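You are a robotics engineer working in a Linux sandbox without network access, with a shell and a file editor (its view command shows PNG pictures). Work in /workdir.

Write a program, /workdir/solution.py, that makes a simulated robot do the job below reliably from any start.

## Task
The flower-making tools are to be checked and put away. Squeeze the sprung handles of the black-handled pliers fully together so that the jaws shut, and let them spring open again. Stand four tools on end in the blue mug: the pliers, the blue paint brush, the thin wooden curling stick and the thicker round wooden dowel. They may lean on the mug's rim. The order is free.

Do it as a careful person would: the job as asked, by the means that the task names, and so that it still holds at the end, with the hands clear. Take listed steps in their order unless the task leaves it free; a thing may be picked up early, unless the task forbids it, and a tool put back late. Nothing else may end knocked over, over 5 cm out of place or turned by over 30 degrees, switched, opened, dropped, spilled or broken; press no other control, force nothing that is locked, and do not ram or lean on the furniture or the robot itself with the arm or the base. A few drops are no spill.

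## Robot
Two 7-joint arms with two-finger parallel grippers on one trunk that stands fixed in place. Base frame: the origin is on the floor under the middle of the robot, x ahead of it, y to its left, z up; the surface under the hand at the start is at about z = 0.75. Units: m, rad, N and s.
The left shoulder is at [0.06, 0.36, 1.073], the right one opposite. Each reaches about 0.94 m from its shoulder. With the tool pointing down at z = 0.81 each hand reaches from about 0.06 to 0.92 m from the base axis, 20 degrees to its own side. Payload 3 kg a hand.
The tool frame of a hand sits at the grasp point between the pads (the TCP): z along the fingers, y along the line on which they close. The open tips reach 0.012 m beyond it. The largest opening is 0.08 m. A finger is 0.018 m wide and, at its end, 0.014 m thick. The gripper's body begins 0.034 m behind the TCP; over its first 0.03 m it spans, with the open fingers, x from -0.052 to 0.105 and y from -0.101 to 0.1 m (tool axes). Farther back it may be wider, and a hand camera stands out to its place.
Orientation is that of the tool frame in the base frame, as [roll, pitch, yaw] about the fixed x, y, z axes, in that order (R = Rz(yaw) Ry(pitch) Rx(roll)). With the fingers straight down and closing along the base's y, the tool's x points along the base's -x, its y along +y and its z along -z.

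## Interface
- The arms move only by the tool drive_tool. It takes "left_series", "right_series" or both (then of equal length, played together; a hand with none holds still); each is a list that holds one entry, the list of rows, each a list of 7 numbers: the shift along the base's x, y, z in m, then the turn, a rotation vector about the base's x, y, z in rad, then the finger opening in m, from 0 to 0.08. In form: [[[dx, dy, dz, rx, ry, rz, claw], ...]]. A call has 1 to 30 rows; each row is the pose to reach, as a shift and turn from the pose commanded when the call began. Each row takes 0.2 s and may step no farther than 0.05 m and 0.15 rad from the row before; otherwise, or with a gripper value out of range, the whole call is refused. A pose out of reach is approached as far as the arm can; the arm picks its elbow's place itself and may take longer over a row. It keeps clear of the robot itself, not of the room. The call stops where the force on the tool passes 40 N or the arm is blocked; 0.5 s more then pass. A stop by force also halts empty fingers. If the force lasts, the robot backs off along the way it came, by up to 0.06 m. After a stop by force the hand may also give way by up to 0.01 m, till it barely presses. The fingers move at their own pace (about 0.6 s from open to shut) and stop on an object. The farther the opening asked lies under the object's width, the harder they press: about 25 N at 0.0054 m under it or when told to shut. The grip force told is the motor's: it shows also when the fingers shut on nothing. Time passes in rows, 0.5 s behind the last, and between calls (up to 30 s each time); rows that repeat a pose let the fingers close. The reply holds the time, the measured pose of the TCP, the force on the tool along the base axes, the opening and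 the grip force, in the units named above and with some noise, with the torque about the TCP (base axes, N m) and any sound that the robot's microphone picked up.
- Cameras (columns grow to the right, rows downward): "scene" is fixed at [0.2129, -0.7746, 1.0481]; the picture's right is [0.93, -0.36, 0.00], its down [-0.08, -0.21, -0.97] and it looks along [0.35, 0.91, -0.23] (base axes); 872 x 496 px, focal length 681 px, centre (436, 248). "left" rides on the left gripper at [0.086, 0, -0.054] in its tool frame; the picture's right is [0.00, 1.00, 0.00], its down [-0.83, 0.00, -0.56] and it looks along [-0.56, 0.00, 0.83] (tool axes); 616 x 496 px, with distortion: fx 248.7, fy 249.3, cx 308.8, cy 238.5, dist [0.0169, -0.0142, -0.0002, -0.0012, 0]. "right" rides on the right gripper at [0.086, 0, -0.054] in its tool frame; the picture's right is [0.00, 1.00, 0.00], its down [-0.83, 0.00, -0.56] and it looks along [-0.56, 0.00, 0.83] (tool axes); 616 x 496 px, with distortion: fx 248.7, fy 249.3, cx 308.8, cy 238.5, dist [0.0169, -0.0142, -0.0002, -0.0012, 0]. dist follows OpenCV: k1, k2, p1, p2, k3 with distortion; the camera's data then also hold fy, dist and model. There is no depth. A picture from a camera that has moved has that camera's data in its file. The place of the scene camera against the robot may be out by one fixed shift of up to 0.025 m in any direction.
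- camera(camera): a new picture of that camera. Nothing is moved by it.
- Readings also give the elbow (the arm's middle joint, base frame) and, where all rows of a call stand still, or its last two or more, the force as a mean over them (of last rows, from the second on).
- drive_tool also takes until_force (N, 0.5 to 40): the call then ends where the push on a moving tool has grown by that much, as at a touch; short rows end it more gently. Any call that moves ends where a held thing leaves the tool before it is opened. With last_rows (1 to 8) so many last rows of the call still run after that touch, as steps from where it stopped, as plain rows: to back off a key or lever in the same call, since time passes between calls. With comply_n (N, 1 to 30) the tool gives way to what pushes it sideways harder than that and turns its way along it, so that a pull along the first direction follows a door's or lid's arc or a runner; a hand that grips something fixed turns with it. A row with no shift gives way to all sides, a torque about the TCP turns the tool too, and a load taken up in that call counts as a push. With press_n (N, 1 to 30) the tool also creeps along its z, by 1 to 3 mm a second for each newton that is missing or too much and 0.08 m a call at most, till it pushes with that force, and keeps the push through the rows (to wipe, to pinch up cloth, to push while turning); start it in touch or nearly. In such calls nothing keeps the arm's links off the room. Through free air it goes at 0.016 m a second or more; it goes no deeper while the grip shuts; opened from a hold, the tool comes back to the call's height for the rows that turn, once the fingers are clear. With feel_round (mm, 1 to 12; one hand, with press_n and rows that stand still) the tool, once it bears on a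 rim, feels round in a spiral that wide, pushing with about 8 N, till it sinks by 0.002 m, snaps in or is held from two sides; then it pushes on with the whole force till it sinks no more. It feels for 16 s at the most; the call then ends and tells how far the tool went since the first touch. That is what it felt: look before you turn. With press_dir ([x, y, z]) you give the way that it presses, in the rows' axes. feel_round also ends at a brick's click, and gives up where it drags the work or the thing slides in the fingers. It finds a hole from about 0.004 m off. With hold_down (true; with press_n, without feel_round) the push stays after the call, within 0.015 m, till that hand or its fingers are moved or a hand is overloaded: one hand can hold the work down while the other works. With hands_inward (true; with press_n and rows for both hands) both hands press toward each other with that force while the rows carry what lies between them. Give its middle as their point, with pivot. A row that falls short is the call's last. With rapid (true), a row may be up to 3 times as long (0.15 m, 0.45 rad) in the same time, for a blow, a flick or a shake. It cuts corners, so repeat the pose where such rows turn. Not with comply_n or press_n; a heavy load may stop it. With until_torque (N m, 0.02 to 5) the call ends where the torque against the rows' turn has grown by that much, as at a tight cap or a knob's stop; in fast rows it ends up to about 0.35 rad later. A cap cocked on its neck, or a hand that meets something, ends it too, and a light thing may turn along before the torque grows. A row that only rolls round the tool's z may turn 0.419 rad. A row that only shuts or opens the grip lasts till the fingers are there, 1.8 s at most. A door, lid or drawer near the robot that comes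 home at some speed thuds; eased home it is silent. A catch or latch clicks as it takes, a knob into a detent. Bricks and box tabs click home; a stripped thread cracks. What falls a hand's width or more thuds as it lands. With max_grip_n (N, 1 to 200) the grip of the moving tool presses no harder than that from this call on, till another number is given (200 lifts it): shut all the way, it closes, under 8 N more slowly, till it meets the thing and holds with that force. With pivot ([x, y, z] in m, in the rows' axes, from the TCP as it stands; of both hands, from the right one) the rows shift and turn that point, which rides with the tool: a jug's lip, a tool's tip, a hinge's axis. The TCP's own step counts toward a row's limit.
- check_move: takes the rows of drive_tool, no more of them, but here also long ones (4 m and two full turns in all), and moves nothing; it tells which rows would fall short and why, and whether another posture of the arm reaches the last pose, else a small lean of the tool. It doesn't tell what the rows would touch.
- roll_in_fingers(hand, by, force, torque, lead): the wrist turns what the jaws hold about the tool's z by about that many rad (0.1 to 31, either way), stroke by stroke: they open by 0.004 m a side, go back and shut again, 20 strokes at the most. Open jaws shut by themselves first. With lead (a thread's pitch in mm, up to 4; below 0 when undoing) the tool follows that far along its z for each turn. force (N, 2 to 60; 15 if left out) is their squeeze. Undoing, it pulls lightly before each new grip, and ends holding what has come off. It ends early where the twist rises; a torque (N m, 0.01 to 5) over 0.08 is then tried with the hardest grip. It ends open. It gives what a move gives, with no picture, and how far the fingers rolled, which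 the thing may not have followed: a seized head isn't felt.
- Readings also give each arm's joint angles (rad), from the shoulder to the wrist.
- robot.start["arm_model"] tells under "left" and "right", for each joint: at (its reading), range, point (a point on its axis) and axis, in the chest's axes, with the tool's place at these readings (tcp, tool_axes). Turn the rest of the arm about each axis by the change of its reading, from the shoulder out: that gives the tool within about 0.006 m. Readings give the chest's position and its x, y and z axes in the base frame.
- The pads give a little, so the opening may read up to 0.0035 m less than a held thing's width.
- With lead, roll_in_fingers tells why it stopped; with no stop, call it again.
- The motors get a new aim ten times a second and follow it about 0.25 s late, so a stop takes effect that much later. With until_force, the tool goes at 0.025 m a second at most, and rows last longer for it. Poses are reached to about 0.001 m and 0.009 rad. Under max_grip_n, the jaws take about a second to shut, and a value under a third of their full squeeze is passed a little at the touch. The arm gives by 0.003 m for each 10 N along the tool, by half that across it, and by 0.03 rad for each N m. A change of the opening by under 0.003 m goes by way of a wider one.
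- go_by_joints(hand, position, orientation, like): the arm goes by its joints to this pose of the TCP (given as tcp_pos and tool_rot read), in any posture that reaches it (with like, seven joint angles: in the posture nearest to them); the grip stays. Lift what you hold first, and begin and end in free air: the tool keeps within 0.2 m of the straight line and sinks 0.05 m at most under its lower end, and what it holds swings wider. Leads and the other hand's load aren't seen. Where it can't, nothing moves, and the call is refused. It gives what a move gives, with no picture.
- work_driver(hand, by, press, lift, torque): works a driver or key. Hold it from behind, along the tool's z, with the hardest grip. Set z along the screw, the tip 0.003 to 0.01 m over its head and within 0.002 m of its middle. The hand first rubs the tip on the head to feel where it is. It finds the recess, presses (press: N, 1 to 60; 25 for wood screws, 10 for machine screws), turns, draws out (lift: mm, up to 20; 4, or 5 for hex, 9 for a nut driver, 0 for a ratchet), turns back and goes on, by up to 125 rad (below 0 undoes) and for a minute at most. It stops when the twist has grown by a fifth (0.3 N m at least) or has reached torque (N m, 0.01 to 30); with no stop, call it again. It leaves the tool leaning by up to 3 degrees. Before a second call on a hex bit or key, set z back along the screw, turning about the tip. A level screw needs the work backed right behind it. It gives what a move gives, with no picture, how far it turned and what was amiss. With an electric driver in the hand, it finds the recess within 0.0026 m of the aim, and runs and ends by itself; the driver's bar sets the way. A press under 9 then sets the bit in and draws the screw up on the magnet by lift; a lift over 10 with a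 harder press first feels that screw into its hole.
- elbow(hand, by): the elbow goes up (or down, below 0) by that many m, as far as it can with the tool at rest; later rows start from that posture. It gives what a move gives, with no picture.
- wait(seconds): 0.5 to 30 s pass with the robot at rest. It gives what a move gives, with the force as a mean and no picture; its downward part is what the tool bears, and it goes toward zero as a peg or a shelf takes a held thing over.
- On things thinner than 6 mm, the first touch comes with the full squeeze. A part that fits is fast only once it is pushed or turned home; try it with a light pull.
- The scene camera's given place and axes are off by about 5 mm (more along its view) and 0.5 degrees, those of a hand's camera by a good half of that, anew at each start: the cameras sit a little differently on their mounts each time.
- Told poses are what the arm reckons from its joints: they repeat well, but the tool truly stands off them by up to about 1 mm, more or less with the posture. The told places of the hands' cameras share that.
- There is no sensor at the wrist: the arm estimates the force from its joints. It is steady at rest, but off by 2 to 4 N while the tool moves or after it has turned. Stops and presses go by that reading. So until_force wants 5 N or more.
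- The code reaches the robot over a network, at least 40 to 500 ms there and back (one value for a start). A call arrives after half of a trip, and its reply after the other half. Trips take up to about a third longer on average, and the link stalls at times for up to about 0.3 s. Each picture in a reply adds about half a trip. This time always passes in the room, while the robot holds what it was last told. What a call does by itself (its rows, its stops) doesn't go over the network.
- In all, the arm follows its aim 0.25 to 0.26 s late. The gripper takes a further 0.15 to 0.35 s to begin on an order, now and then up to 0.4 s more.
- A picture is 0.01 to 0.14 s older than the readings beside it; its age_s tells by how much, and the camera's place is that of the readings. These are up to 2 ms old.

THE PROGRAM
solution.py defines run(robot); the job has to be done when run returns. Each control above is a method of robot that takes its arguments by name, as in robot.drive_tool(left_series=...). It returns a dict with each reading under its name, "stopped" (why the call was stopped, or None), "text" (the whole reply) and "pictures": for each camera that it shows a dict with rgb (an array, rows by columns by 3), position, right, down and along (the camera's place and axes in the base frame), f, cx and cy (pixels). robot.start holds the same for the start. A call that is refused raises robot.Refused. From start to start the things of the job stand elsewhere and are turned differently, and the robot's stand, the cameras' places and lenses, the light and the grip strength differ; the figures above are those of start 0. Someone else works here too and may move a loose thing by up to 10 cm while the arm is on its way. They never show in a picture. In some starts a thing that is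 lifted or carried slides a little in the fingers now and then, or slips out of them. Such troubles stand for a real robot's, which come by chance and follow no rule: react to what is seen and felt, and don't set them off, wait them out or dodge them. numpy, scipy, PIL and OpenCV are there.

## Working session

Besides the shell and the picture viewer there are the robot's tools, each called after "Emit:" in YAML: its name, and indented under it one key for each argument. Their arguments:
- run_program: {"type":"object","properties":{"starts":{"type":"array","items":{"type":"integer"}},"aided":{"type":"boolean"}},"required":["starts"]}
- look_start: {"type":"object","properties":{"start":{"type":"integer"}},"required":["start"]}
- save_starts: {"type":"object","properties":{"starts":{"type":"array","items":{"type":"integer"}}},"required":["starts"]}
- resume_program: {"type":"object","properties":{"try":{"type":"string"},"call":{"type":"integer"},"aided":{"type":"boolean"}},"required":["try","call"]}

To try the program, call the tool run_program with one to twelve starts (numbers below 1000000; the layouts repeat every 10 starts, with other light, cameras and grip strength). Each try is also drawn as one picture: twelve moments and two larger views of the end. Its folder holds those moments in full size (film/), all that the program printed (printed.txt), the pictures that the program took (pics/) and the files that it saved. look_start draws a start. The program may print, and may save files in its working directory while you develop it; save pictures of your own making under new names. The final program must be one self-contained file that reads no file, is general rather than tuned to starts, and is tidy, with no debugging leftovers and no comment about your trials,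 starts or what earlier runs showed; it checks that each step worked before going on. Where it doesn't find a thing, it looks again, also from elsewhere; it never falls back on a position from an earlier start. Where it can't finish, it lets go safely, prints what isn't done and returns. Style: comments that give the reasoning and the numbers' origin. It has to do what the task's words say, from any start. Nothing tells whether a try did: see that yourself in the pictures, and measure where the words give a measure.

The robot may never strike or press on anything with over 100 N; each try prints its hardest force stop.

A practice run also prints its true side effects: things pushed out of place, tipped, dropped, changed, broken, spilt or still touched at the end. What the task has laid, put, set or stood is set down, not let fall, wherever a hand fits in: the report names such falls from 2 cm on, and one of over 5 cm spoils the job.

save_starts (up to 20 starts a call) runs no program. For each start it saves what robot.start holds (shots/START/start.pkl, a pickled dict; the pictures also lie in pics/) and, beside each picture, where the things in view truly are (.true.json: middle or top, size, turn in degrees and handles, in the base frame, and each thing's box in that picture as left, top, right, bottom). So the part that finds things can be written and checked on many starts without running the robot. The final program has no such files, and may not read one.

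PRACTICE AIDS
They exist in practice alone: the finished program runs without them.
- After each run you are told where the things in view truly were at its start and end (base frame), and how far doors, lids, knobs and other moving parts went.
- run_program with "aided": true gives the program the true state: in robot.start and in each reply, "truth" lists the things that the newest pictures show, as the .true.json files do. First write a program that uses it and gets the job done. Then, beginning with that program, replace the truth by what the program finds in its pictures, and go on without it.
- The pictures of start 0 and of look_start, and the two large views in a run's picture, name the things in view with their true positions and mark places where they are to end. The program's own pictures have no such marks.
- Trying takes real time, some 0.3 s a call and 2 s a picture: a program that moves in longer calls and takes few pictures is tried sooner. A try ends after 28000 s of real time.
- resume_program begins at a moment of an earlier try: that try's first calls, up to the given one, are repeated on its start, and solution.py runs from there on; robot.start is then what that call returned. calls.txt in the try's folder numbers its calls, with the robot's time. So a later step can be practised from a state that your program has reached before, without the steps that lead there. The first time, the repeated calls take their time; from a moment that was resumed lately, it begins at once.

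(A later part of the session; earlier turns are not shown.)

```bash
cd /workdir && cat src/c_tools.py src/d_mug.py
```

```text
# ------------------------------------------------------------------------ the tools, lying flat

@dataclass(frozen=True)
class Grip:
    at: float               # where along the tool
    opening: float          # of the fingers on the way down
    gaps: tuple             # the range that the fingers read when they hold it there
    aside: float = 0        # how far off the tool's middle line


@dataclass(frozen=True, eq=False)
class Tool:
    """A kind of tool. Its own x runs from its middle to its foot, the end that goes down."""
    name: str
    length: float
    width: float
    grips: tuple            # the first is the usual one
    marks: tuple            # (cue, points, reach of the flanks, weight): the lines that it shows
    enough: float           # the score of these marks lies well over this, and clutter's under it


def line(start, end, count):
    return np.column_stack([np.linspace(start, end, count), np.zeros(count)])


# The middle lines of the pliers' handles when they are sprung open.
HANDLES = np.array([(x, side * y) for side in (-1, 1) for x, y in zip(
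    np.linspace(-0.0595, -0.0115, 6), (0.025, 0.0265, 0.026, 0.023, 0.019, 0.013))])

# The pliers go into the mug by both handles; out of a tight place, by the joint or by one handle.
# A negative weight marks where the line must have ended: longer things are not the tool.
PLIERS = Tool("pliers", 0.127, 0.062,
              (Grip(-0.044, 0.08, (0.036, 0.052)), Grip(0.018, 0.036, (0.008, 0.024)),
               *(Grip(-0.046, 0.024, (0.005, 0.013), aside) for aside in (-0.026, 0.026))),
              (("black", HANDLES, 0.012, 0.8), ("steel", line(0.004, 0.026, 4), 0.018, 0.2)),
              0.52)
BRUSH = Tool("paint brush", 0.145, 0.008,                 # it stands with its bristles up
             tuple(Grip(at, 0.024, (0.003, 0.011)) for at in (-0.038, 0, 0.03, 0.058)),
             (("blue", line(-0.037, 0.069, 14), 0.011, 0.8),
              ("steel", line(-0.058, -0.046, 3), 0.008, 0.2),
              ("blue", np.r_[line(-0.056, -0.046, 2), line(0.078, 0.088, 2)], 0.011, -0.5)), 0.4)
ROD = Tool("wooden stick or dowel", 0.167, 0.01,          # alike but for 3 mm of thickness
           tuple(Grip(at, 0.024, (0.003, 0.012)) for at in (-0.047, -0.062, -0.025, 0)),
           (("tan", line(-0.08, 0.08, 21), 0.008, 1.0),
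            ("tan", np.r_[line(-0.098, -0.088, 2), line(0.088, 0.098, 2)], 0.008, -0.3)), 0.53)
# The short and wide go in first: the hand then stays above them when it brings the long ones.
TOOLS = [PLIERS, BRUSH, ROD, ROD]


def on_table(place, points):
    """Where a lying tool's own points are; `place` is its middle and heading, or rows of them."""
    place = np.asarray(place)[..., None, :]
    return (place[..., :2] + points[:, :1] * heading(place[..., 2])
            + points[:, 1:] * heading(place[..., 2] + np.pi / 2))


def mark_score(table, marks, places):
    """How much each mark stands out from both its flanks, as a weighted mean from about 0 to 1."""
    def read(image, points, aside):
        return table.grid.read(image, on_table(places, points + [0, aside]))

    score = 0
    for cue, points, flank, weight in marks:
        left, middle, right = (read(table.cues[cue], points, y) for y in (-flank, 0, flank))
        ridge = np.tanh(1.5 * (middle - np.maximum(left, right)))
        score += weight * (ridge if weight > 0 else np.maximum(ridge, 0)).mean(-1)
    # Most of a tool has table on both sides; the fringe of an edge or another thing has not.
    _, points, flank, _ = marks[0]
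    alone = (read(table.bare, points, -flank) * read(table.bare, points, flank)).mean(-1)
    return score * ramp(alone, 0.2, 0.55)


def find_lying(table, tool, most=1):
    """Up to `most` (place, score) of such tools on the table, the best first."""
    grid, cue = table.grid, table.cues[tool.marks[0][0]]
    stride = max(1, round(0.004 / grid.cell))             # half a tool's thickness
    thin = cv2.morphologyEx(cue, cv2.MORPH_TOPHAT, disc(0.013, grid.cell))
    cells = grid.xy[::stride, ::stride][thin[::stride, ::stride] > 0.45].astype(np.float32)
    cells = cells[from_shoulders(cells) < 0.93]
    if not len(cells):
        return []
    angles = np.arange(0, 360, 3) * DEG
    scores = np.array([mark_score(table, tool.marks, at_height(cells, angle)) for angle in angles])
    starts, scores = at_height(cells, angles[scores.argmax(0)]), scores.max(0)
    finds = []
    for _ in range(most + 2):
        start = starts[scores.argmax()]
        place, score = max((climb(lambda places: mark_score(table, tool.marks, places),
                                  start + [0, 0, turn], (0.003, 0.003, 2 * DEG))
                            for turn in (0, np.pi)), key=lambda find: find[1])
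        if score > tool.enough and all(away_from(tool, other, place[:2]) > 0.006
                                       for other, _ in finds):
            finds.append((place, score))
        scores[away_from(tool, start, cells) < 0.008] = -1
    return sorted(finds, key=lambda find: -find[1])[:most]


def away_from(tool, place, xy):
    """Distance of points from a lying tool's middle line."""
    offset = xy - place[:2]
    along = np.clip(offset @ heading(place[2]), -tool.length / 2, tool.length / 2)
    return np.linalg.norm(offset - along[..., None] * heading(place[2]), axis=-1)


# ------------------------------------------------------------------------ the mug and obstacles

def seen_mean(values, axis=-1):
    """The mean of what isn't hidden, or 0."""
    return np.nansum(values, axis) / np.maximum(np.isfinite(values).sum(axis), 1)


def mug_likeness(views, centres):
    """From 0 to 1: a grey opening at the rim's height over a blue wall that faces the camera."""
    looks = []
    for view in views:
        toward = view.origin[:2] - centres
        facing = np.arctan2(toward[:, 1], toward[:, 0])[:, None]
        angles, heights = lattice(np.linspace(-0.9, 0.9, 4), RIM - np.r_[0.012, 0.04]).T
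        wall = at_height(centres[:, None] + MUG_OUTER * heading(facing + angles), heights)
        opening = at_height(centres[:, None] + 0.029 * heading(np.arange(12) * 30 * DEG), RIM)
        wall, opening = view.sample(wall), view.sample(opening)
        shown = np.minimum(np.isfinite(wall).mean((1, 2)), np.isfinite(opening).mean((1, 2))) > 0.45
        # From within 20 degrees of straight above, the glossy wall only mirrors the table.
        shown &= np.linalg.norm(toward, axis=1) - MUG_OUTER > 0.36 * (view.origin[2] - RIM)
        looks.append(np.where(shown, seen_mean(blueness(wall)) * seen_mean(greyness(opening)),
                              np.nan))
    looks = np.array(looks)
    return np.nansum(looks, 0) / np.maximum(np.isfinite(looks).sum(0), min(len(views), 2))


def fit_mug(views, centre, within):
    """The mug's axis from its outline: the rim's two edges, the wall's sides and its foot."""
    def outline(view):
        toward = view.origin[:2] - centre
        facing = np.arctan2(toward[1], toward[0])
        side = np.arccos(MUG_OUTER / max(MUG_OUTER, np.linalg.norm(toward)))
        ring, down = np.linspace(0, 2 * np.pi, 61), np.linspace(RIM, TABLE + 0.002, 16)
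        strokes = [(MUG_OUTER - 0.0005, ring, RIM - 0.001), (MUG_INNER, ring, RIM - 0.001)]
        if side > 0.5:
            strokes.append((MUG_OUTER, facing + side * np.clip(np.arange(-24, 25) / 9, -1, 1),
                            np.r_[down, np.full(17, down[-1]), down[::-1]]))
        return np.vstack([np.r_[at_height(radius * heading(angles), heights), BREAK]
                          for radius, angles, heights in strokes])

    outlines = [outline(view) for view in views]

    def score(centres):
        return sum(view.outline_score(at_height(centres, 0)[:, None] + points)
                   for view, points in zip(views, outlines))

    centres = Grid(centre - within, centre + within, 0.001).xy.reshape(-1, 2)
    return climb(score, centres[np.argmax(score(centres))], (0.0004, 0.0004), 1)


def find_mug(views, low, high):
    """The mug's axis and its handle's heading within a rectangle, or None."""
    centres = Grid(low, high, 0.006).xy.reshape(-1, 2)
    centres = centres[from_shoulders(centres) < 0.93]
    likeness = mug_likeness(views, centres)
    if likeness.max() < 0.38:             # four tools hide up to half of the opening and wall
        return None
    centre = centres[likeness.argmax()]
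    centre = centres[(likeness > 0.9 * likeness.max())
                     & (np.linalg.norm(centres - centre, axis=1) < 0.02)].mean(0)
    views = sorted(views, key=lambda view: np.linalg.norm(view.origin[:2] - centre))[:5]
    centre, _ = fit_mug(views, centre, 0.02)
    angles = np.arange(36) * 10 * DEG
    loop = [at_height(centre + radius * heading(angles), TABLE + z)
            for radius, z in ((0.055, 0.08), (0.066, 0.072), (0.071, 0.055))]
    blue = seen_mean(np.array([blueness(view.sample(p)) for view in views for p in loop]), 0)
    return np.r_[centre, angles[blue.argmax()]]


def height_map(rows, front):
    """Heights over the table in VOXEL cells, by stereo along rows of views, behind its `front`.

    Laid onto the table's plane, two views that are a step `base` apart at a height H differ by a
    shift d along y wherever something is H d / (base + d) high.
    """
    grid = Grid([front + 0.015, MAP_LOW[1] - 0.4], MAP_HIGH + 0.3, CELL)    # tops show farther out
    matcher = cv2.StereoSGBM_create(-4, 64, 5, P1=400, P2=2400, disp12MaxDiff=1,
                                    uniquenessRatio=12, speckleWindowSize=60, speckleRange=1)
    shape = np.r_[np.round((MAP_HIGH - MAP_LOW) / VOXEL).astype(int), 24]
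    corner = np.r_[MAP_LOW, TABLE]
    votes, hits = np.zeros(shape), np.zeros(shape, bool)
    for views in rows:
        flat = [view.sample(at_height(grid.xy, TABLE)) for view in views]
        images = [np.clip(128 + np.nan_to_num(f) * [50, 100, 70], 0, 255).astype(np.uint8)
                  for f in flat]
        for i in range(len(views) - 1):
            eye, base = views[i].origin, views[i + 1].origin[1] - views[i].origin[1]
            shift = np.maximum(matcher.compute(images[i], images[i + 1]), 0) / 16 * CELL
            shown = [ndimage.binary_erosion(np.isfinite(f[..., 0]), iterations=5)
                     for f in flat[i:i + 2]]
            partner = grid.xy - shift[..., None] * [0, 1]
            good = shown[0] & (grid.read(shown[1].astype(np.float32), partner) > 0.99)
            ground = at_height(grid.xy[good], TABLE)
            points = ground + (eye - ground) * (shift / (base + shift))[good][:, None]
            filled = np.histogramdd(points, shape, list(zip(corner, corner + shape * VOXEL)))[0] > 5
            votes += ndimage.maximum_filter(filled, 3)
            hits |= filled
    solid = hits & (votes >= 2)                       # false matches rarely agree between pairs
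    solid[..., :2] = False                            # the first two layers hold the table's noise
    top = (solid * np.arange(1, shape[2] + 1)).max(2)
    layers = ndimage.maximum_filter(solid, (5, 5, 1)).sum(2)
    return np.where(4 * layers >= top, top * VOXEL, 0)      # nor do they reach down to the table


class Contents:
    """What is in the mug, as it shows from straight above."""

    EYE = 0.22          # the camera's height over the rim, at which the fingers clear the rods

    def __init__(self):
        self.grid = Grid([-0.0405] * 2, [0.041] * 2, 0.001)       # about the axis, at the rim
        self.radius = np.linalg.norm(self.grid.xy, axis=-1)
        self.taken = self.radius > MUG_OUTER
        self.areas = {tool: np.zeros(2) for tool in TOOLS}
        self.heads = np.zeros((0, 2))   # where long tools lean over the rim, into a hand's way
        self.tallest = 0                # how far its tools may stand over the rim

    def allow_for(self, tool):
        self.tallest = max(self.tallest, MUG_FLOOR + tool.length - RIM)

    def see(self, view, mug):
        """Note which parts of the opening are taken; gives the kinds that show more than before."""
        xy, radius = self.grid.xy, self.radius
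        inside, floor = radius < 0.037, radius < 0.023
        lip = inside & (radius > 0.032)
        wall = inside & ~lip & ~floor                     # it mirrors the table's colour, faintly
        colours = np.nan_to_num(view.sample(at_height(mug[:2] + xy, RIM)))
        light, red, blue = np.moveaxis(colours - np.median(colours[lip], 0), -1, 0)
        masks = {PLIERS: inside & (radius > 0.026) & (light < -1.3),     # the floor may be as dark
                 BRUSH: (radius < 0.034) & (blue - red > 0.3),
                 ROD: inside & (red - blue > 0.3 + 0.2 * wall) & (light > -0.55)}
        # The pliers' handles meet near the middle, and their jaws reach on beyond it.
        spokes = self.grid.read(masks[PLIERS].astype(np.float32), 0.028 * xy / radius[..., None])
        beyond = -xy[masks[PLIERS]].sum(0)
        jaws = (radius < 0.014) & (xy @ beyond > 0.9 * radius * np.linalg.norm(beyond))
        seen = ndimage.binary_opening(np.any([*masks.values(), floor & (red - blue > 0.27)], 0))
        self.taken = ~inside | seen | jaws | (radius < 0.028) & (spokes > 0.5)
        self.heads = xy[seen & (masks[ROD] & lip | masks[BRUSH] & ~floor)]
        before = self.areas
        self.areas = {tool: np.array([np.sum(mask & lip), np.sum(mask)])
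                      for tool, mask in masks.items()}
        # Even the thin stick covers 25 square millimetres of the lip or, if upright, 50 within it.
        return [tool for tool in masks if np.any(self.areas[tool] - before[tool] > [12, 30])]

    def shown_at(self, offsets, depths):
        """Where points under the rim's plane show in it."""
        return offsets * self.EYE / (self.EYE + depths)

    def block(self, offset, depth):
        """Note a place where a foot has met something."""
        self.taken |= np.linalg.norm(self.grid.xy - self.shown_at(offset, depth), axis=-1) < 0.003

    def free_spot(self, tool, yaw):
        """Where a leaning tool best passes the rim's plane, and the room it has on its way down."""
        spots = self.grid.xy[self.radius < (0.01 if tool is PLIERS else 0.024)]
        depths = np.linspace(0, RIM - MUG_FLOOR, 7)[:, None]
        ways = spots[:, None] - depths * np.tan(LEAN) * heading(yaw)
        free = ndimage.distance_transform_edt(~self.taken) * self.grid.cell
        room = np.minimum(self.grid.read(free, self.shown_at(ways, depths)),
                          MUG_INNER - 0.002 - np.linalg.norm(ways, axis=-1))
        best = np.argmax(room.min(1) + 0.3 * room.mean(1))
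        return spots[best], room[best].min()


class Room:
    """What the hands have to keep clear of."""

    def __init__(self, rows, table, mug, contents, lying):
        self.table, self.mug, self.contents = table, mug, contents
        self.front = table.grid.xy[np.argmax(table.bare.mean(1) > 0.5), 0, 0]
        cells = Grid(MAP_LOW + VOXEL / 2, MAP_HIGH, VOXEL).xy
        heights = height_map(rows, self.front)
        # The mug is kept as a shape of its own, since it may be moved.
        heights[self.from_mug(at_height(cells, RIM - 0.04)) < 0.035] = 0
        # A tool that lies along the row of views matches itself at any shift.
        for tool, place in lying:
            heights[(away_from(tool, place, cells) < tool.width / 2 + 0.02) & (heights < 0.07)] = 0
        # Stereo misses things' far sides, so their heights spread over table that was never seen.
        hidden = table.grid.read(table.bare, cells) < 0.5
        spread = cv2.dilate(heights, disc(0.03, VOXEL))
        heights = np.maximum(heights, 0.7 * spread * hidden)
        air = (np.arange(40) + 0.5) * VOXEL > heights[..., None]
        self.distances = (ndimage.distance_transform_edt(air) - 0.5) * VOXEL
        # A tool that falls on bare table in reach can be picked up again. Among other things that
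        # is doubtful, and off the table it is lost. It bounces by about half its length.
        loss = 1 - table.bare * (from_shoulders(table.grid.xy) < 0.8)
        loss += table.grid.xy[..., 0] < self.front
        self.losses = cv2.GaussianBlur(loss, (0, 0), 0.05 / table.grid.cell)

    def risk(self, xy):
        """How bad it is if a tool falls there, from 0 to 2."""
        return self.table.grid.read(self.losses, xy, outside=2.0)

    def from_mug(self, points):
        over = points[..., 2] - RIM
        axis, loop = (np.linalg.norm(points[..., :2] - self.mug[:2] - out * heading(self.mug[2]),
                                     axis=-1) for out in (0, MUG_HANDLE - 0.018))
        return np.minimum(np.hypot(*np.maximum([axis - MUG_OUTER, over], 0)),
                          np.hypot(*np.maximum([loop - 0.018, over + 0.01], 0)))

    def from_contents(self, points):
        """A rod that stands slantwise across the mug leans out 0.03 past its rim."""
        over, axis = points[..., 2] - RIM, np.linalg.norm(points[..., :2] - self.mug[:2], axis=-1)
        tallest = self.contents.tallest
        beside = axis - MUG_INNER - 0.03 * ramp(np.minimum(over, tallest), 0, 0.045)
        return np.hypot(*np.maximum([beside, over - tallest], 0))

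    def from_things(self, points):
        index = (points - np.r_[MAP_LOW, TABLE]) / VOXEL - 0.5
        return ndimage.map_coordinates(self.distances, np.moveaxis(index, -1, 0), order=1,
                                       mode="nearest")
```

```bash
cd /workdir && cat src/e_hold.py src/f_arm.py src/g_plan.py
```

```text
# --------------------------------------------------------------------------- a tool in the hand

PINCH = np.array([-0.006, 0, 0.009])      # where tilted pads that touch the table meet a tool


def stroke(x, y):
    """A smooth line through points given in mm, as (x, y, 0) in m at steps of about 4 mm."""
    xs = np.linspace(x[0], x[-1], int(abs(x[-1] - x[0]) / 4) + 2)
    return np.r_[at_height(np.c_[xs, np.interp(xs, x, y)], 0) / 1000, BREAK]


def round_outline(x, radius):
    """The sides of a turned shape, and the half of each end's edge that faces the camera."""
    arc = heading(np.linspace(0, np.pi, 6))
    ends = [np.r_[np.c_[np.full(6, x[i]), radius[i] * arc] / 1000, BREAK] for i in (0, -1)]
    return np.vstack([stroke(x, radius), stroke(x, np.negative(radius)), *ends, *ends])


def pliers_outline(bend):
    """Shut pliers; their jaws bend to one side or, turned over, to the other."""
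    outer = np.array([[-61, -51, -41, -31, -21, -11, -1, 6, 19, 29, 39, 49, 63],
                      [18.5, 21.5, 22.6, 21.7, 18.7, 14.5, 9.5, 6, 7, 6.7, 5.8, 4.3, 1.9]])
    inner = np.array([[-59, -51, -41, -31, -21, -11, -3], [11.5, 13, 14.2, 13, 9.8, 5.2, 0.5]])
    return np.vstack([stroke(x, side * y + bend * np.maximum(x - 21, 0))
                      for x, y in (outer, inner) for side in (-1, 1)])


OUTLINES = {PLIERS: [pliers_outline(0.1), pliers_outline(-0.1)],
            BRUSH: [round_outline([-72, -62, -38, 20, 72.5], [0.3, 2.8, 3.4, 3.8, 2.1])],
            ROD: [round_outline([-84.5, 84.5], [4.9, 4.9]),           # the dowel, and
                  round_outline([-82.5, 0, 82.5], [2.9, 2.8, 1.9]),   # the stick either way round
                  round_outline([-82.5, 0, 82.5], [1.9, 2.8, 2.9])]}


def in_hand(fit, points):
    """A held tool's own points (their z is toward the camera) in the tool frame.

    `fit` is where along it the pads are, its angle from the hand's x toward z, and its skew and
    offset toward y; or rows of these.
    """
    at, angle, skew, offset = np.moveaxis(fit[..., None, :], -1, 0)
    run = points[:, 0] - at
    return PINCH + np.stack([run * np.cos(angle) + points[:, 2] * np.sin(angle),
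                             points[:, 1] + run * skew + offset,
                             run * np.sin(angle) - points[:, 2] * np.cos(angle)], -1)


@dataclass
class Hold:
    tool: Tool
    grip: Grip
    fit: np.ndarray

    def axis(self):
        """Points from the tool's head to its foot, in the tool frame."""
        return in_hand(self.fit, at_height(line(-0.5, 0.5, 7) * self.tool.length, 0))

    def measure(self, view):
        """Follow the tool's sliding and swinging in the fingers. In doubt, it hasn't moved."""
        def score(outline, fits):
            change = np.abs(fits - self.fit) @ [1000, 20 if self.tool is PLIERS else 80, 0, 0]
            return view.outline_score(placed(view.pose, in_hand(fits, outline))) - change

        # The pads line a straight tool up, but not the pliers' curved handles.
        skews = np.arange(-5, 6) * 0.02 if self.tool is PLIERS else np.arange(-2, 3) * 0.008
        fits = lattice(self.fit[0] + np.arange(-5, 3) * 0.005, np.arange(0, 120, 2.5) * DEG,
                       skews, np.arange(-2, 3) * 0.001)
        scores = [functools.partial(score, outline) for outline in OUTLINES[self.tool]]
        fit, shown = max((climb(score, start, (0.0015, 0.7 * DEG, 0.004, 0.0003), 2)
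                          for score in scores for start in fits[np.argsort(score(fits))[-3:]]),
                         key=lambda found: found[1])
        if shown > 60:                  # pixels of outline; a tool in plain sight has 200 or more
            self.fit = fit
        return shown

    def upright(self, xy, foot_height, yaw):
        """The hand's pose for the tool's foot at a place, its head leaning away from the hand."""
        pose = np.array([0, 0, 0, yaw, self.fit[1] - np.pi / 2 + LEAN, 0])
        pose[:3] = np.r_[xy, foot_height] - placed(pose, self.axis()[-1])
        return pose


# -------------------------------------------------------------------------------------- an arm

CAMERA = np.array([0.094, 0, -0.066])      # the middle of its housing, in the tool frame
# Balls (x, y, z, radius) in the tool frame that cover the gripper's body, the block on its back,
# the camera on its stalk, and the wrist's last links.
HAND = np.array([(0, y, z, 0.031) for y in (-0.074, -0.037, 0, 0.037, 0.074)
                 for z in (-0.06, -0.085)]
                + [(-0.04, 0, -0.06, 0.022), (*CAMERA, 0.024), (0.06, 0, -0.085, 0.015),
                   (-0.045, -0.045, -0.13, 0.03), (0, 0, -0.13, 0.05), (0, 0, -0.17, 0.05),
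                   (0, 0, -0.21, 0.06), (0, 0, -0.26, 0.055)])


def stepped(waypoints, step, turn):
    """Poses along the lines through waypoints, at most `step` and `turn` apart."""
    poses = []
    for a, b in zip(waypoints, waypoints[1:]):
        count = int(max(np.linalg.norm((b - a)[:3]) / step, np.linalg.norm((b - a)[3:]) / turn)) + 1
        poses.extend(np.linspace(a, b, count + 1)[1:])
    return np.array(poses)


class Arm:
    def __init__(self, robot, side):
        self.robot, self.side = robot, side
        self.sign = 1 if side == "left" else -1
        self.shoulder = SHOULDER * [1, self.sign, 1]
        self.rest = np.array([0.45, 0.6 * self.sign, 1.08, 0, 0, 0])      # out of the other's way
        self.posture = robot.start[side + "_joint angles"]
        self.pose, self.opening, self.gap, self.hold = np.zeros(6), 0.08, 0.08, None
        self.mount_error = np.zeros(3)
        self.read(robot.start, 0)

    def read(self, reply, yaw_meant):
        """Take over the readings; the yaw keeps count of how far the wrist is wound."""
        frame = Rotation.from_euler("xyz", reply[self.side + "_tool_rot"])
        yaw, roll, pitch = (frame * Rotation.from_euler("y", -np.pi)).as_euler("ZXY")
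        self.pose = np.r_[reply[self.side + "_tcp_pos"], yaw_meant + wrap(yaw - yaw_meant),
                          pitch, roll]
        self.gap = reply[self.side + "_finger_gap"]

    def series(self, poses):
        turns = (rotation(poses) * rotation(self.pose).inv()).as_rotvec()
        rows = np.c_[poses[:, :3] - self.pose[:3], turns, np.full(len(poses), self.opening)]
        return {self.side + "_series": [rows.tolist()]}

    def go(self, *waypoints, step=0.035, feel=False):
        """Move through the waypoints. With `feel`, end at a light touch and tell if one came."""
        poses = stepped([self.pose, *waypoints], step, 0.11)
        options = {"until_force": 6} if feel else {}          # just over the reading's error
        for part in np.split(poses, range(24, len(poses), 24)):      # each turns by less than pi
            reply = self.robot.drive_tool(**self.series(part), **options)
            self.read(reply, part[-1, 3])
            if self.hold and self.gap < self.hold.grip.gaps[0]:
                self.hold = None
                raise Trouble("it slipped out of the fingers")
            if reply["stopped"]:
                if feel:
                    return True
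                raise Trouble(reply["stopped"])
            miss = np.abs(self.pose - part[-1])
            if miss[:3].max() > 0.012 or miss[3:].max() > 0.08:
                raise Trouble(f"the {self.side} hand fell short of its aim")
        return False

    def can_go(self, waypoints):
        """Ask the robot itself, which knows its joints' limits and the other arm."""
        poses = stepped([self.pose, *waypoints], 0.5, 0.6)[:30]
        try:
            return "short" not in self.robot.check_move(**self.series(poses))["text"]
        except self.robot.Refused:
            return False

    def fingers(self, opening):
        self.opening = opening
        self.read(self.robot.drive_tool(**self.series(self.pose[None])), self.pose[3])

    def release(self):
        """Open no wider than it takes, as other things may be near."""
        opening, self.hold = self.hold.grip.opening if self.hold else 1.5 * self.gap + 0.02, None
        self.fingers(min(0.08, opening))
        if self.gap < self.opening - 0.0015:      # wedged between two things, they would lift them
            self.fingers(max(0, self.gap - 0.004))

    def picture(self):
        return self.robot.camera(camera=self.side)["pictures"][self.side]

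    def look(self):
        return View(self.picture(), self.pose, self.gap, self.mount_error)

    def go_to_rest(self):
        """Rise and go back by the joints, which also undoes the elbow's drift."""
        if np.abs(self.pose - self.rest).max() < 0.03:
            return
        if self.pose[2] < self.rest[2] - 0.02:
            with contextlib.suppress(Trouble):            # a little short of the height will do
                self.go(self.pose + UP * (self.rest[2] - self.pose[2]))
        try:
            self.read(self.robot.go_by_joints(
                hand=self.side, position=self.rest[:3].tolist(), like=list(self.posture),
                orientation=rotation(self.rest).as_euler("xyz").tolist()), 0)
        except self.robot.Refused:
            self.go(self.rest)

    def bearing(self, xy):
        return np.arctan2(xy[..., 1] - self.shoulder[1], xy[..., 0] - self.shoulder[0])

    def easiest_yaw(self, xy):
        """The yaw at which the last joint is in the middle of its range."""
        return self.bearing(xy) - self.sign * np.pi / 4

    def wrist(self, poses):
        """The forearm's end: by the arm's model 0.207 behind the TCP and 0.088 off its axis."""
        along = rotation(poses).apply([0, 0, 1])
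        flange = poses[:, :3] - 0.207 * along
        back = at_height(-heading(self.bearing(flange)), 0)
        back -= along * np.sum(back * along, 1, keepdims=True)
        return flange + 0.088 * back / np.linalg.norm(back, axis=1, keepdims=True)

    def strain(self, poses):
        """0 at ease and 1 at a limit of the arm's model.

        The wrist stays 0.25 to 0.719 from the shoulder and winds 2.86 either way. It bends back
        by 0.57 at most, and is unsteady when straight. The upper arm spans 0.327, and the forearm
        0.393 at 12 degrees to its own axis.
        """
        wrist = self.wrist(poses)
        reach = np.linalg.norm(wrist - self.shoulder, axis=1)
        wound = np.abs(poses[:, 3] - self.easiest_yaw(wrist))
        hand = np.sum(rotation(poses).apply([0, 0, 1]) * (wrist - self.shoulder), 1) / reach
        forearm = np.minimum(1, (reach ** 2 + 0.393 ** 2 - 0.327 ** 2) / (2 * 0.393 * reach))
        bend = np.arccos(hand) - np.arccos(forearm) - 12 * DEG
        return np.max([0 * reach, (reach - 0.66) / 0.059, (0.38 - reach) / 0.13,
                       (wound - 2.1) / 0.76, (0.4 - bend) / 0.85], 0)

    def clearances(self, room, poses, opening, mug=True):
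        """The least distances that are rough (fingers from the map) and that are sure (the rest)."""
        fingers = [(0, side * (opening / 2 + y), z, radius) for side in (-1, 1)
                   for y, z, radius in ((0.007, 0.002, 0.01), (0.015, -0.02, 0.014))]
        balls = np.r_[fingers, HAND]
        centres = np.concatenate([placed(poses, balls[:, :3]), self.wrist(poses)[:, None]], 1)
        radii = np.r_[balls[:, 3], 0.08]
        rough, sure = np.split(room.from_things(centres) - radii, [len(fingers)], 1)
        if mug:         # the room that its tools may take is better avoided, but mostly empty
            sure = np.c_[sure, room.from_mug(centres) - radii,
                         np.maximum(room.from_contents(centres) - radii, 0.006)]
        return rough.min(1), sure.min(1)

    def cost(self, room, poses, opening, mug=True):
        """How awkward poses are: 0 with reach and room to spare, infinite if impossible.

        The map is too coarse to rule out a place for the fingers, which go down by feel.
        """
        strain = self.strain(poses)
        rough, sure = self.clearances(room, poses, opening, mug)
        cost = strain ** 2 + 4 * ramp(sure, 0.035, 0) ** 3 + 5 * ramp(rough, 0.02, -0.012) ** 2
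        return np.where((strain < 1) & (sure > 0.003), cost, np.inf)

    def route(self, room, start, goal, hold=None):
        """Waypoints up, across and down. The lowest clear way is best: a slip then falls least."""
        def drawn_in(pose):             # to the middle of the arm's reach, where it turns freely
            return np.r_[self.shoulder[:2] + 0.56 * heading(self.bearing(pose)), pose[2:]]

        routes = []
        for height, detour in itertools.product(TABLE + np.arange(0.07, 0.4, 0.04), (0, 1)):
            up, over = (pose + UP * max(0, height - pose[2]) for pose in (start, goal))
            across = [up, drawn_in(up), drawn_in(over), over] if detour else [up, over]
            poses = stepped([up, *across], 0.02, 0.12)
            clearance = np.min(self.clearances(room, poses, 0.08))
            if hold:
                tool = placed(poses, hold.axis())
                beside = np.min([room.from_things(tool), room.from_mug(tool),
                                 room.from_contents(tool) + 0.03])
                clearance = min(clearance, beside - 0.01, tool[..., 2].min() - TABLE - 0.015)
            faults = 50 * max(0, 0.035 - clearance) + 2 * max(0, self.strain(poses).max() - 0.85)
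            routes.append((faults + height + 0.1 * detour, [*across, goal]))
        waypoints = min(routes, key=lambda route: route[0])[1]
        return [b for a, b in zip([start, *waypoints], waypoints) if b is goal or np.any(a != b)]

    def travel(self, room, goal):
        self.go(*self.route(room, self.pose, goal, self.hold))


# ------------------------------------------------------------------------------------- planning

HOVER = 0.07 * UP       # from here the camera sees a whole tool, and it sharply
OVERVIEW = 0.2 * UP     # and from here wherever it may have been moved to
MOVED = 0.14            # the 0.1 by which someone may move a thing, and a margin


@dataclass
class Grasp:
    arm: Arm
    grip: Grip
    backward: bool      # with the camera over the tool's head instead of its foot
    pitch: float
    roll: float = 0
    skew: float = 0     # askew to the tool, which then turns as the fingers shut
    stopover: np.ndarray = field(default=None, compare=False)     # if it can't go to the mug yet

    def poses(self, places):
        """The hand's poses with its fingertips on the table, for rows of a tool's places."""
        xy = on_table(places, np.array([[self.grip.at, self.grip.aside]]))[:, 0]
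        yaws = places[:, 2] + self.skew + np.pi * (not self.backward)
        easiest = self.arm.easiest_yaw(xy)
        poses = np.zeros((len(places), 6))
        poses[:, 3] = easiest + wrap(yaws - easiest)
        poses[:, 4:] = self.pitch, self.roll
        poses[:, :2] = xy - rotation(poses).apply(PINCH)[:, :2]
        corner = np.array([0.009, self.grip.opening / 2 + 0.012, 0.012])       # of a fingertip
        poses[:, 2] = TABLE + np.abs(rotation(poses).as_matrix()[:, 2]) @ corner
        return poses

    def pose(self, place):
        return self.poses(place[None])[0]

    def cost(self, room, places):
        return self.arm.cost(room, self.poses(places), self.grip.opening)

    def hold(self, tool):
        angle = self.pitch + np.pi * self.backward
        return Hold(tool, self.grip, np.array([self.grip.at, angle, 0, 0]))

    def can_stand(self, tool):
        """The fingers must stay over the rim, and the camera, then under the hand, beside it."""
        return (not any((self.backward, self.roll, self.skew, self.grip.aside))
                and self.pitch > 19 * DEG
                and tool.length / 2 - self.grip.at > RIM - MUG_FLOOR + 0.018)


def way_in(room, hold, yaw):
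    """Poses to look at the mug, upright beside and over it, just over the rim, and on the floor."""
    forward, mug = heading(yaw), room.mug[:2]
    spot = mug + room.contents.free_spot(hold.tool, yaw)[0]
    top, bottom = (spot + (height - RIM) * np.tan(LEAN) * forward
                   for height in (RIM + 0.012, MUG_FLOOR))
    # The camera sees the whole mug only from farther back. A step aside takes the tool out of its
    # way; should the tool slip there, it topples past the mug and not against it.
    aside = min((0.085 * heading(yaw + turn) for turn in (-np.pi / 2, np.pi / 2)),
                key=lambda step: room.risk(mug + step - np.outer([0, 0.13], forward)).sum())
    high = RIM + 0.02 + room.contents.tallest
    return np.array([np.r_[mug + aside - 0.09 * forward, RIM + 0.11, yaw, -17 * DEG, 0],
                     hold.upright(mug + aside, high, yaw), hold.upright(top, high, yaw),
                     hold.upright(top, RIM + 0.012, yaw), hold.upright(bottom, MUG_FLOOR, yaw)])


def mug_yaws(room, arm, hold):
    """The (cost, yaw) at which an arm can stand a held tool in the mug, the best first."""
    options = []
    for turn in np.arange(-135, 136, 15) * DEG:
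        yaw = arm.bearing(room.mug) + turn
        poses = way_in(room, hold, yaw)
        cost = arm.cost(room, poses, hold.grip.opening, mug=False).max() + 0.1 * abs(turn)
        cost += ramp(room.from_mug(placed(poses[-1], CAMERA)), 0.04, 0.02)     # mind the handle
        cost += 3 * ramp(room.from_things(placed(poses[:2], hold.axis())).min(), 0.05, 0.01)
        cost += 0.4 * ramp(room.contents.free_spot(hold.tool, yaw)[1], 0.009, 0.003)
        cost += 0.6 * ramp(np.max(room.contents.heads @ -heading(yaw), initial=0), 0.005, 0.03)
        # A slipping tool lands under the hand or, once upright, its own length ahead of it.
        cost += room.risk(poses[:3, :2] + np.outer([-0.04, 0.09, 0.14], heading(yaw))).sum()
        options.append((cost, yaw))
    return sorted(option for option in options if np.isfinite(option[0]))


def stopovers(room, tool, others):
    """Places between the shoulders where the table is bare around a tool."""
    places = lattice(room.front + np.arange(0.1, 0.27, 0.04), np.arange(-0.4, 0.41, 0.04),
                     np.arange(12) * 30 * DEG)
    outline = on_table(places, lattice(np.linspace(-1, 1, 15) * (tool.length / 2 + 0.02),
                                       np.linspace(-1, 1, 7) * (tool.width / 2 + 0.03)))
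    free = room.table.grid.read(room.table.bare, outline).mean(1) > 0.97
    free &= room.from_things(at_height(outline, TABLE)).min(1) > 0.01
    free &= room.from_mug(at_height(outline, TABLE)).min(1) > 0.02
    for other, place in others:
        free &= away_from(other, place, outline).min(1) > other.width / 2 + 0.01
    return places[free]


def choose_grasp(room, arms, tool, place, others, tried):
    """The best way to take a lying tool, and its place with the heading toward the foot."""
    yaws = {}

    def to_mug(grasp):
        key = grasp.arm, grasp.grip, grasp.pitch
        if key not in yaws:
            yaws[key] = mug_yaws(room, grasp.arm, grasp.hold(tool)) + [(np.inf, 0)]
        return yaws[key]

    # Rods can stand on either end. The more the hand is pitched at the grip, the less it has to
    # be at the mug; past 40 degrees its back meets the table.
    ends = [place, place + [0, 0, np.pi]] if tool is ROD else [place]
    best_pitch = (30 if tool is PLIERS else 40) * DEG
    takes = []
    slants = np.array([(0, 0), (-6, 0), (6, 0), (0, -25), (0, 25)]) * DEG     # more would miss it
    for end, *choice, slant in itertools.product(ends, arms, tool.grips, (False, True),
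                                                 np.arange(0, 41, 10) * DEG, slants):
        grasp = Grasp(*choice, *slant)
        if tried.count(grasp) > 2 or slant.any() and grasp.grip == PLIERS.grips[0]:
            continue
        cost = grasp.cost(room, end[None])[0] + np.abs(slant) @ [4, 3]
        cost += 0.15 * tried.count(grasp) ** 3            # once may be chance, twice hardly
        tips = placed(grasp.pose(end), np.outer([-1, 1], [0, grasp.grip.opening / 2 + 0.007, 0]))
        cost += sum(3 * (away_from(other, at, tips[:, :2]).min() < other.width / 2 + 0.012)
                    for other, at in others)
        if np.isfinite(cost):
            takes.append((cost, grasp, end))

    plans = [(cost + extra + abs(grasp.pitch - best_pitch) + 0.3 * (grasp.grip != tool.grips[0]),
              grasp, end, way_in(room, grasp.hold(tool), yaw))
             for cost, grasp, end in takes if grasp.can_stand(tool)
             for extra, yaw in to_mug(grasp)[:3]]

    # To carry a tool level, a grip near its middle with the fingers straight down is the firmest.
    places = stopovers(room, tool, others)
    level = sorted(((cost + 10 * np.hypot(grasp.grip.at, 2 * grasp.grip.aside) + grasp.pitch / 2,
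                     grasp, end) for cost, grasp, end in takes), key=lambda take: take[0])
    if len(places):
        onward = np.min([grasp.cost(room, places) + to_mug(grasp)[0][0] for grasp in
                         (Grasp(arm, tool.grips[0], False, best_pitch) for arm in arms)], 0)
        for cost, grasp, end in level[:12]:
            travel = np.abs(grasp.poses(places) - grasp.pose(end)) @ [0.5, 0.5, 0, 0.1, 0, 0]
            costs = cost + grasp.cost(room, places) + onward + travel + 1.5      # for a grip more
            stopover = places[costs.argmin()]
            plans.append((costs.min(), replace(grasp, stopover=stopover), end,
                          grasp.pose(stopover) + np.array([HOVER, 0 * HOVER])))

    for cost, grasp, end, then in sorted(plans, key=lambda plan: plan[0]):
        arm, pose = grasp.arm, grasp.pose(end)
        if np.isfinite(cost) and arm.can_go([
                *arm.route(room, arm.pose, pose + OVERVIEW), pose,
                *arm.route(room, pose, then[0], grasp.hold(tool)), *then[1:]]):
            return grasp, end
    raise Trouble("no hand can take it where it lies")
```

```bash
cd /workdir && cat src/h_job.py src/z_debug.py; cat inj_slip.py
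```

```text
# -------------------------------------------------------------------------------------- the job

class Job:
    def __init__(self, robot):
        self.robot = robot
        self.arms = [Arm(robot, side) for side in ("left", "right")]
        self.room = None
        self.lying = []             # (tool, place) of those on the table
        self.stowed = []            # those in the mug
        self.squeezed = False
        self.contents = Contents()
        self.taken_at = None        # the pose of the last grip
        self.tried = []             # the grasps that have not brought their tool into the mug

    def missing(self):
        known = self.stowed + [tool for tool, _ in self.lying]
        return [tool for tool in dict.fromkeys(TOOLS) if known.count(tool) < TOOLS.count(tool)]

    def rest(self, but=None):
        for arm in self.arms:
            if arm is not but:
                arm.go_to_rest()

    def sweep(self, arm, x):
        """A row of views over this arm's half of the table, 0.1 apart for the stereo."""
        self.rest(but=arm)
        arm.opening = 0.08
        shots = []
        for y in sorted(arm.sign * np.linspace(0.05, 0.65, 7), key=abs,
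                        reverse=bool(abs(arm.pose[1]) > 0.35)):
            arm.go(np.array([x, y, 1.08, 0, 8 * DEG, 0]))
            shots.append((arm.picture(), arm.pose, arm.gap))
        arm.mount_error = find_mount_error([shot[0] for shot in shots])
        return sorted((View(*shot, arm.mount_error) for shot in shots), key=lambda v: v.origin[1])

    def survey(self):
        """Find the mug, the obstacles and the lying tools; sweep from elsewhere if any is amiss."""
        rows, mug = [], None
        for x in (0.55, 0.7, 0.44):
            rows += [self.sweep(arm, x) for arm in self.arms]
            views = sum(rows, [])
            table = TableTop(views, Grid(MAP_LOW, MAP_HIGH, CELL))
            self.lying = [(tool, place) for tool in dict.fromkeys(TOOLS)
                          for place, _ in find_lying(table, tool, TOOLS.count(tool))]
            mug = find_mug(views, MAP_LOW, MAP_HIGH)
            if mug is not None and not self.missing():
                break
        self.rest()
        if mug is None:
            raise Trouble("no upright blue mug is to be seen")
        for tool in self.missing():
            self.contents.allow_for(tool)
        self.room = Room(rows, table, mug, self.contents, self.lying)

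    def find_again(self, view, tool, place, within):
        """A tool's place as this view shows it, or None."""
        grid = Grid(place[:2] - within - 0.11, place[:2] + within + 0.11, 0.001)
        finds = [find for find, _ in find_lying(TableTop([view], grid), tool, TOOLS.count(tool))
                 if np.linalg.norm(find[:2] - place[:2]) < within
                 and all(np.linalg.norm(find[:2] - at[:2]) > 0.02 for other, at in self.lying
                         if other is tool)]
        if not finds:
            return None
        found = min(finds, key=lambda find: np.linalg.norm(find[:2] - place[:2]))
        ends = 2 if tool is ROD else 1
        return np.r_[found[:2], place[2] + wrap(ends * (found[2] - place[2])) / ends]

    def follow_mug(self, view):
        """Take the mug's place from a view; gives how far it has moved, or NaN if it isn't seen."""
        before = self.room.mug
        mug = find_mug([view], before[:2] - MOVED, before[:2] + MOVED)
        if mug is None:
            return np.nan
        self.room.mug = np.r_[mug[:2], before[2]]
        return np.linalg.norm(mug[:2] - before[:2])

    def hover_over(self, tool, place):
        """Come down over a tool, anew if it or the mug has moved; gives the grasp and its place."""
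        for _ in range(4):
            grasp, place = choose_grasp(self.room, self.arms, tool, place, self.lying, self.tried)
            arm = grasp.arm
            self.rest(but=arm)
            arm.opening = 0.08                            # wide open, the fingers hide no tool
            heights = np.linspace(HOVER, OVERVIEW, 4)
            clear = np.min(arm.clearances(self.room, grasp.pose(place) + heights, 0.08), 0) > 0.015
            for height in (OVERVIEW, next(iter(heights[clear]), OVERVIEW)):
                arm.travel(self.room, grasp.pose(place) + height)
                view, before = arm.look(), place
                place = self.find_again(view, tool, place, MOVED)
                if place is None:
                    self.tried.append(grasp)
                    raise Trouble("it is no longer where it was seen")
                if (np.any(np.abs(place - before) > [0.015, 0.015, 8 * DEG])
                        or height is OVERVIEW and self.follow_mug(view) > 0.02):
                    break
            else:
                return grasp, place
        raise Trouble("it shows elsewhere at each look")

    def touch_table(self, arm, pose):
        """Go down till the fingertips feel the table, and ease off."""
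        tight = np.min(arm.clearances(self.room, pose[None], arm.opening)) < 0.02
        arm.go(pose + UP * (arm.pose[2] - pose[2] if tight else 0.03), step=0.02)
        if not arm.go(pose + 0.004 * UP, step=0.004, feel=True):
            arm.go(pose - 0.012 * UP, step=0.001, feel=True)
        if arm.pose[2] > pose[2] + 0.004:
            raise Trouble("the hand met something above the table")
        arm.go(arm.pose + 0.001 * UP)

    def squeeze(self, arm, place):
        """Shut the lying pliers and let them open; gives their place afterwards."""
        arm.fingers(0)
        gap = arm.gap
        arm.fingers(0.08)
        if not 0.038 < gap < 0.0458:            # the handles span 0.045 when the jaws meet
            raise Trouble(f"the fingers closed to {gap:.3f} m on the handles")
        arm.go(arm.pose + HOVER)
        place = self.find_again(arm.look(), PLIERS, place, 0.05)      # its marks are the open handles
        if place is None:
            raise Trouble("the handles are not seen to have sprung open")
        self.squeezed = True
        return place

    def take(self, tool, place):
        grasp, place = self.hover_over(tool, place)
        self.tried.append(grasp)
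        arm = grasp.arm
        arm.opening = grasp.grip.opening
        if tool is PLIERS and grasp.grip == tool.grips[0] and not self.squeezed:
            self.touch_table(arm, grasp.pose(place))
            place = self.squeeze(arm, place)
        self.touch_table(arm, grasp.pose(place))
        arm.fingers(0)
        if not grasp.grip.gaps[0] < arm.gap < grasp.grip.gaps[1]:
            raise Trouble(f"the fingers closed to {arm.gap:.3f} m")
        arm.hold, self.taken_at = grasp.hold(tool), grasp.pose(place)
        if tool in self.stowed and tool not in self.missing():       # it had come out of the mug
            self.stowed.remove(tool)
        return grasp

    def lay_down(self, arm, pose):
        arm.travel(self.room, pose + HOVER)
        self.touch_table(arm, pose)
        arm.release()
        arm.go(arm.pose + HOVER)

    def approach_mug(self, arm):
        """Bring the held tool to where both it and the mug are seen; gives the yaw to go in at."""
        room, hold = self.room, arm.hold

        def reachable(yaw):
            look, *way = way_in(room, hold, yaw)
            return arm.can_go([*arm.route(room, arm.pose, look, hold), *way])

        for _ in range(4):
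            yaw = next(filter(reachable, (yaw for _, yaw in mug_yaws(room, arm, hold))), None)
            if yaw is None:
                break
            arm.travel(room, way_in(room, hold, yaw)[0])
            view = arm.look()
            hold.measure(view)
            moved = self.follow_mug(view)
            if np.isnan(moved):
                raise Trouble("the mug is no longer where it was seen")
            if moved < 0.02 and reachable(yaw):
                return yaw
        raise Trouble("the hand can't bring it upright over the mug")

    def lower_into_mug(self, arm, yaw):
        """Tells if the foot got down to the mug's floor; if not, the tool is drawn out again."""
        room, hold = self.room, arm.hold
        arm.go(*way_in(room, hold, yaw)[1:4], step=0.025)
        hold.measure(arm.look())
        over, entry, floor = way_in(room, hold, yaw)[2:]
        arm.go(entry, step=0.01)
        # A foot that lands on the rim swings aside with too little force to be felt. A third of
        # the way down that shows, and the camera still sees the foot and the far wall behind it.
        if not arm.go(entry + (floor - entry) / 3, step=0.003, feel=True):
            view, foot = arm.look(), hold.axis()[-1]
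            hold.measure(view)
            wall = room.mug[:2] + MUG_INNER * heading(yaw + np.linspace(-1.2, 1.2, 25))
            if (np.linalg.norm(hold.axis()[-1] - foot) < 0.02
                    and np.nansum(1 - greyness(view.sample(at_height(wall, RIM - 0.006)))) < 18):
                if not arm.go(floor + 0.01 * UP, step=0.003, feel=True):
                    arm.go(floor - 0.005 * UP, step=0.0015, feel=True)
                if arm.pose[2] < floor[2] + 0.01:         # twice the error of the foot's place
                    return True
        foot = placed(arm.pose, hold.axis()[-1])
        self.contents.block(foot[:2] - room.mug[:2], RIM - foot[2])
        arm.go(entry, over, step=0.015)
        return False

    def stand_in_mug(self, arm):
        for _ in range(4):
            if self.lower_into_mug(arm, self.approach_mug(arm)):
                arm.release()
                back = np.r_[placed(arm.pose, [0, 0, -0.045]), arm.pose[3:]]
                arm.go(back, back + 0.09 * UP, step=0.02)
                return
        raise Trouble("it did not get down to the mug's floor")

    def new_in_mug(self, nearby=None):
        """Look straight into the mug; gives the kinds of tool that show more than last time."""
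        room, options = self.room, []
        for arm, turn in itertools.product(self.arms, np.arange(-90, 91, 30) * DEG):
            pose = np.array([0, 0, 0, arm.bearing(room.mug) + turn, 12 * DEG, 0])
            pose[:3] = np.r_[room.mug[:2], RIM + Contents.EYE] - placed(pose, [0.086, 0, -0.054])
            cost = arm.cost(room, pose[None], 0.08, mug=False)[0] + 0.1 * abs(pose[3] - arm.pose[3])
            options.append((cost + 0.7 * (arm is not nearby), arm, pose))
        _, arm, pose = min(options, key=lambda option: option[0])
        self.rest(but=arm)
        arm.opening = 0.08
        arm.travel(room, pose)
        view = arm.look()
        room.mug[:2], _ = fit_mug([view], room.mug[:2], 0.02)
        return self.contents.see(view, room.mug)

    def put_away(self, tool, place):
        for _ in range(3):
            grasp = self.take(tool, place)
            if grasp.stopover is None:
                break
            place = grasp.stopover
            self.lay_down(grasp.arm, grasp.pose(place))
            self.rest()
        else:
            raise Trouble("no stopover brought it within reach of the mug")
        self.stand_in_mug(grasp.arm)
        self.contents.allow_for(tool)
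        if tool not in self.new_in_mug(grasp.arm):
            raise Trouble("it doesn't show in the mug")
        self.stowed.append(tool)
        self.tried.clear()
        self.rest()

    def let_go(self):
        """Put back what a hand still holds, and bring both hands to rest."""
        patiently = contextlib.suppress(Trouble, self.robot.Refused)
        for arm in self.arms:
            for again in (False, True, True):
                with patiently:
                    if arm.hold and again:
                        arm.go_to_rest()
                    if arm.hold:
                        self.lay_down(arm, self.taken_at)
            with patiently:
                if arm.opening == 0:
                    arm.release()
                arm.go_to_rest()

    def do(self):
        """Work till a survey finds no more tool on the table; any trouble leads to a new one."""
        def failures(item):
            return sum(away_from(*item, place[:2]) < 0.03 for place in begun)

        begun = []
        for _ in range(12):
            try:
                self.survey()
                if self.missing() or self.lying and self.stowed:     # one that slipped may be in
                    self.stowed += [tool for tool in self.new_in_mug() if tool in self.missing()]
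                    self.rest()
                if all(failures(item) > 4 for item in self.lying):
                    return
                self.lying.sort(key=lambda item: max(1, failures(item)))     # the stubborn go last
                while self.lying:
                    tool, place = self.lying.pop(0)
                    begun.append(place)
                    print(f"Putting away the {tool.name}.")
                    self.put_away(tool, place)
            except (Trouble, self.robot.Refused) as trouble:
                print(f"Trouble: {trouble}.")
                self.let_go()


def run(robot):
    job = Job(robot)
    job.do()
    undone = [] if job.squeezed else ["squeezing the pliers"]
    undone += [f"standing the {tool.name} in the mug" for tool in dict.fromkeys(TOOLS)
               if job.stowed.count(tool) < TOOLS.count(tool) or tool in dict(job.lying)]
    print("Not done: " + "; ".join(undone) if undone else "All four tools stand in the mug.")


# ---- development logging
import pickle, sys, traceback, builtins
_run = run
_LOG, _TXT = [], []
def _note(*a): _TXT.append(" ".join(str(x) for x in a))
def print(*a): builtins.print(*a); _note("##", *a)
def _inject(arm, k, n): pass
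class _Proxy:
    def __init__(s, robot): s._r = robot; s.start = robot.start; s.Refused = robot.Refused; s.n = 0
    def __getattr__(s, name):
        f = getattr(s._r, name)
        def call(**k):
            fr = sys._getframe(1); chain = []; arm = fr.f_locals.get("self")
            while fr and fr.f_code.co_name != "do": chain.append(fr.f_code.co_name); fr = fr.f_back
            tag = "<".join(chain[:4]); s.n += 1
            if name == "drive_tool": _inject(arm, k, s.n)
            try: r = f(**k)
            except s.Refused as e: _note(s.n, tag, "REFUSED", e); raise
            h = arm.side
            if name == "camera":
                p = dict(r["pictures"][h]); p["png"] = cv2.imencode(".png", p.pop("rgb"))[1]
                _LOG.append(dict(n=s.n, tag=tag, hand=h, picture=p, pose=arm.pose.copy(), gap=arm.gap, err=arm.mount_error.copy(), truth=r.get("truth"),
                                 hold=arm.hold and (arm.hold.tool.name, arm.hold.grip.at, arm.hold.fit.copy())))
                _note(s.n, tag, h)
            elif name == "check_move": _note(s.n, tag, h, r["text"][:260])
            else:
                e = Rotation.from_euler("xyz", r[h + "_tool_rot"]) * Rotation.from_euler("y", -np.pi)
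                _note(s.n, tag, h, f"t={r['time_s']}", r[h + "_tcp_pos"], np.round(e.as_euler("ZXY", degrees=True)[[0, 2, 1]]), "F", r[h + "_force"], "gap", r[h + "_finger_gap"], r[h + "_grip_force"],
                      "q", np.round(r[h + "_joint angles"], 1), r["stopped"] or "", r.get("heard") or "", [l for l in r["text"].split("\n") if "short" in l or "reach" in l] or "")
            return r
        return call
def _wrap(owner, name, fmt):
    f = owner[name] if isinstance(owner, dict) else getattr(owner, name)
    def g(*a, **k):
        r = f(*a, **k); _note("   >", name, fmt(r, *a)); return r
    owner.__setitem__(name, g) if isinstance(owner, dict) else setattr(owner, name, g)
_wrap(globals(), "choose_grasp", lambda r, *a: (r[0].arm.side, r[0].grip.at, r[0].backward, round(r[0].pitch / DEG), round((r[0].roll + r[0].skew) / DEG), r[0].stopover, r[1]))
for _n in ("find_lying", "find_mug", ): _wrap(globals(), _n, lambda r, *a: r)
_wrap(Hold, "measure", lambda r, h, *a: (r, h.fit / [1, DEG, DEG, 1]))
_wrap(Contents, "see", lambda r, o, *a: ([t.name for t in r], [o.areas[t].tolist() for t in TOOLS[:3]]))
_wrap(Job, "lower_into_mug", lambda r, j, arm, yaw: (r, round(yaw / DEG), j.contents.free_spot(arm.hold.tool, yaw), "foot over floor", round(placed(arm.pose, arm.hold.axis()[-1])[2] - MUG_FLOOR, 4)))
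def run(robot):
    np.set_printoptions(suppress=True, precision=4, linewidth=200)
    try: _run(_Proxy(robot))
    except Exception: print(traceback.format_exc())
    finally:
        pickle.dump(_LOG, open("log.pkl", "wb")); open("trace.txt", "w").write("\n".join(_TXT) + "\n")

_S = dict(rng=None, hold=None, left=0, count={})
def _inject(arm, k, n):
    if _S["rng"] is None: _S["rng"] = np.random.default_rng(int(abs(np.sum(arm.posture) + arm.pose.sum()) * 1e6))
    if not arm.hold or arm.opening: return
    t = arm.hold.tool
    if arm.hold is not _S["hold"]:
        _S["hold"] = arm.hold
        _S["left"] = _S["rng"].uniform(0.15, 0.85) if _S["count"].get(t, 0) < TOOLS.count(t) else 1e9
    rows = k[arm.side + "_series"][0]; p = np.zeros(3)
    for i, r in enumerate(rows):
        _S["left"] -= np.linalg.norm(r[:3] - p); p = np.array(r[:3])
        if _S["left"] < 0:
            _S["left"] = 1e9; _S["count"][t] = _S["count"].get(t, 0) + 1
            i = min(i, 22)
            while len(rows) < i + 8: rows.append(list(rows[-1]))
            for q in rows[i:i + 3]: q[6] = 0.08 if arm.gap > 0.03 else arm.gap + 0.006
            _note("## INJ", n, np.round(arm.pose[:3] + p, 2)); break
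```

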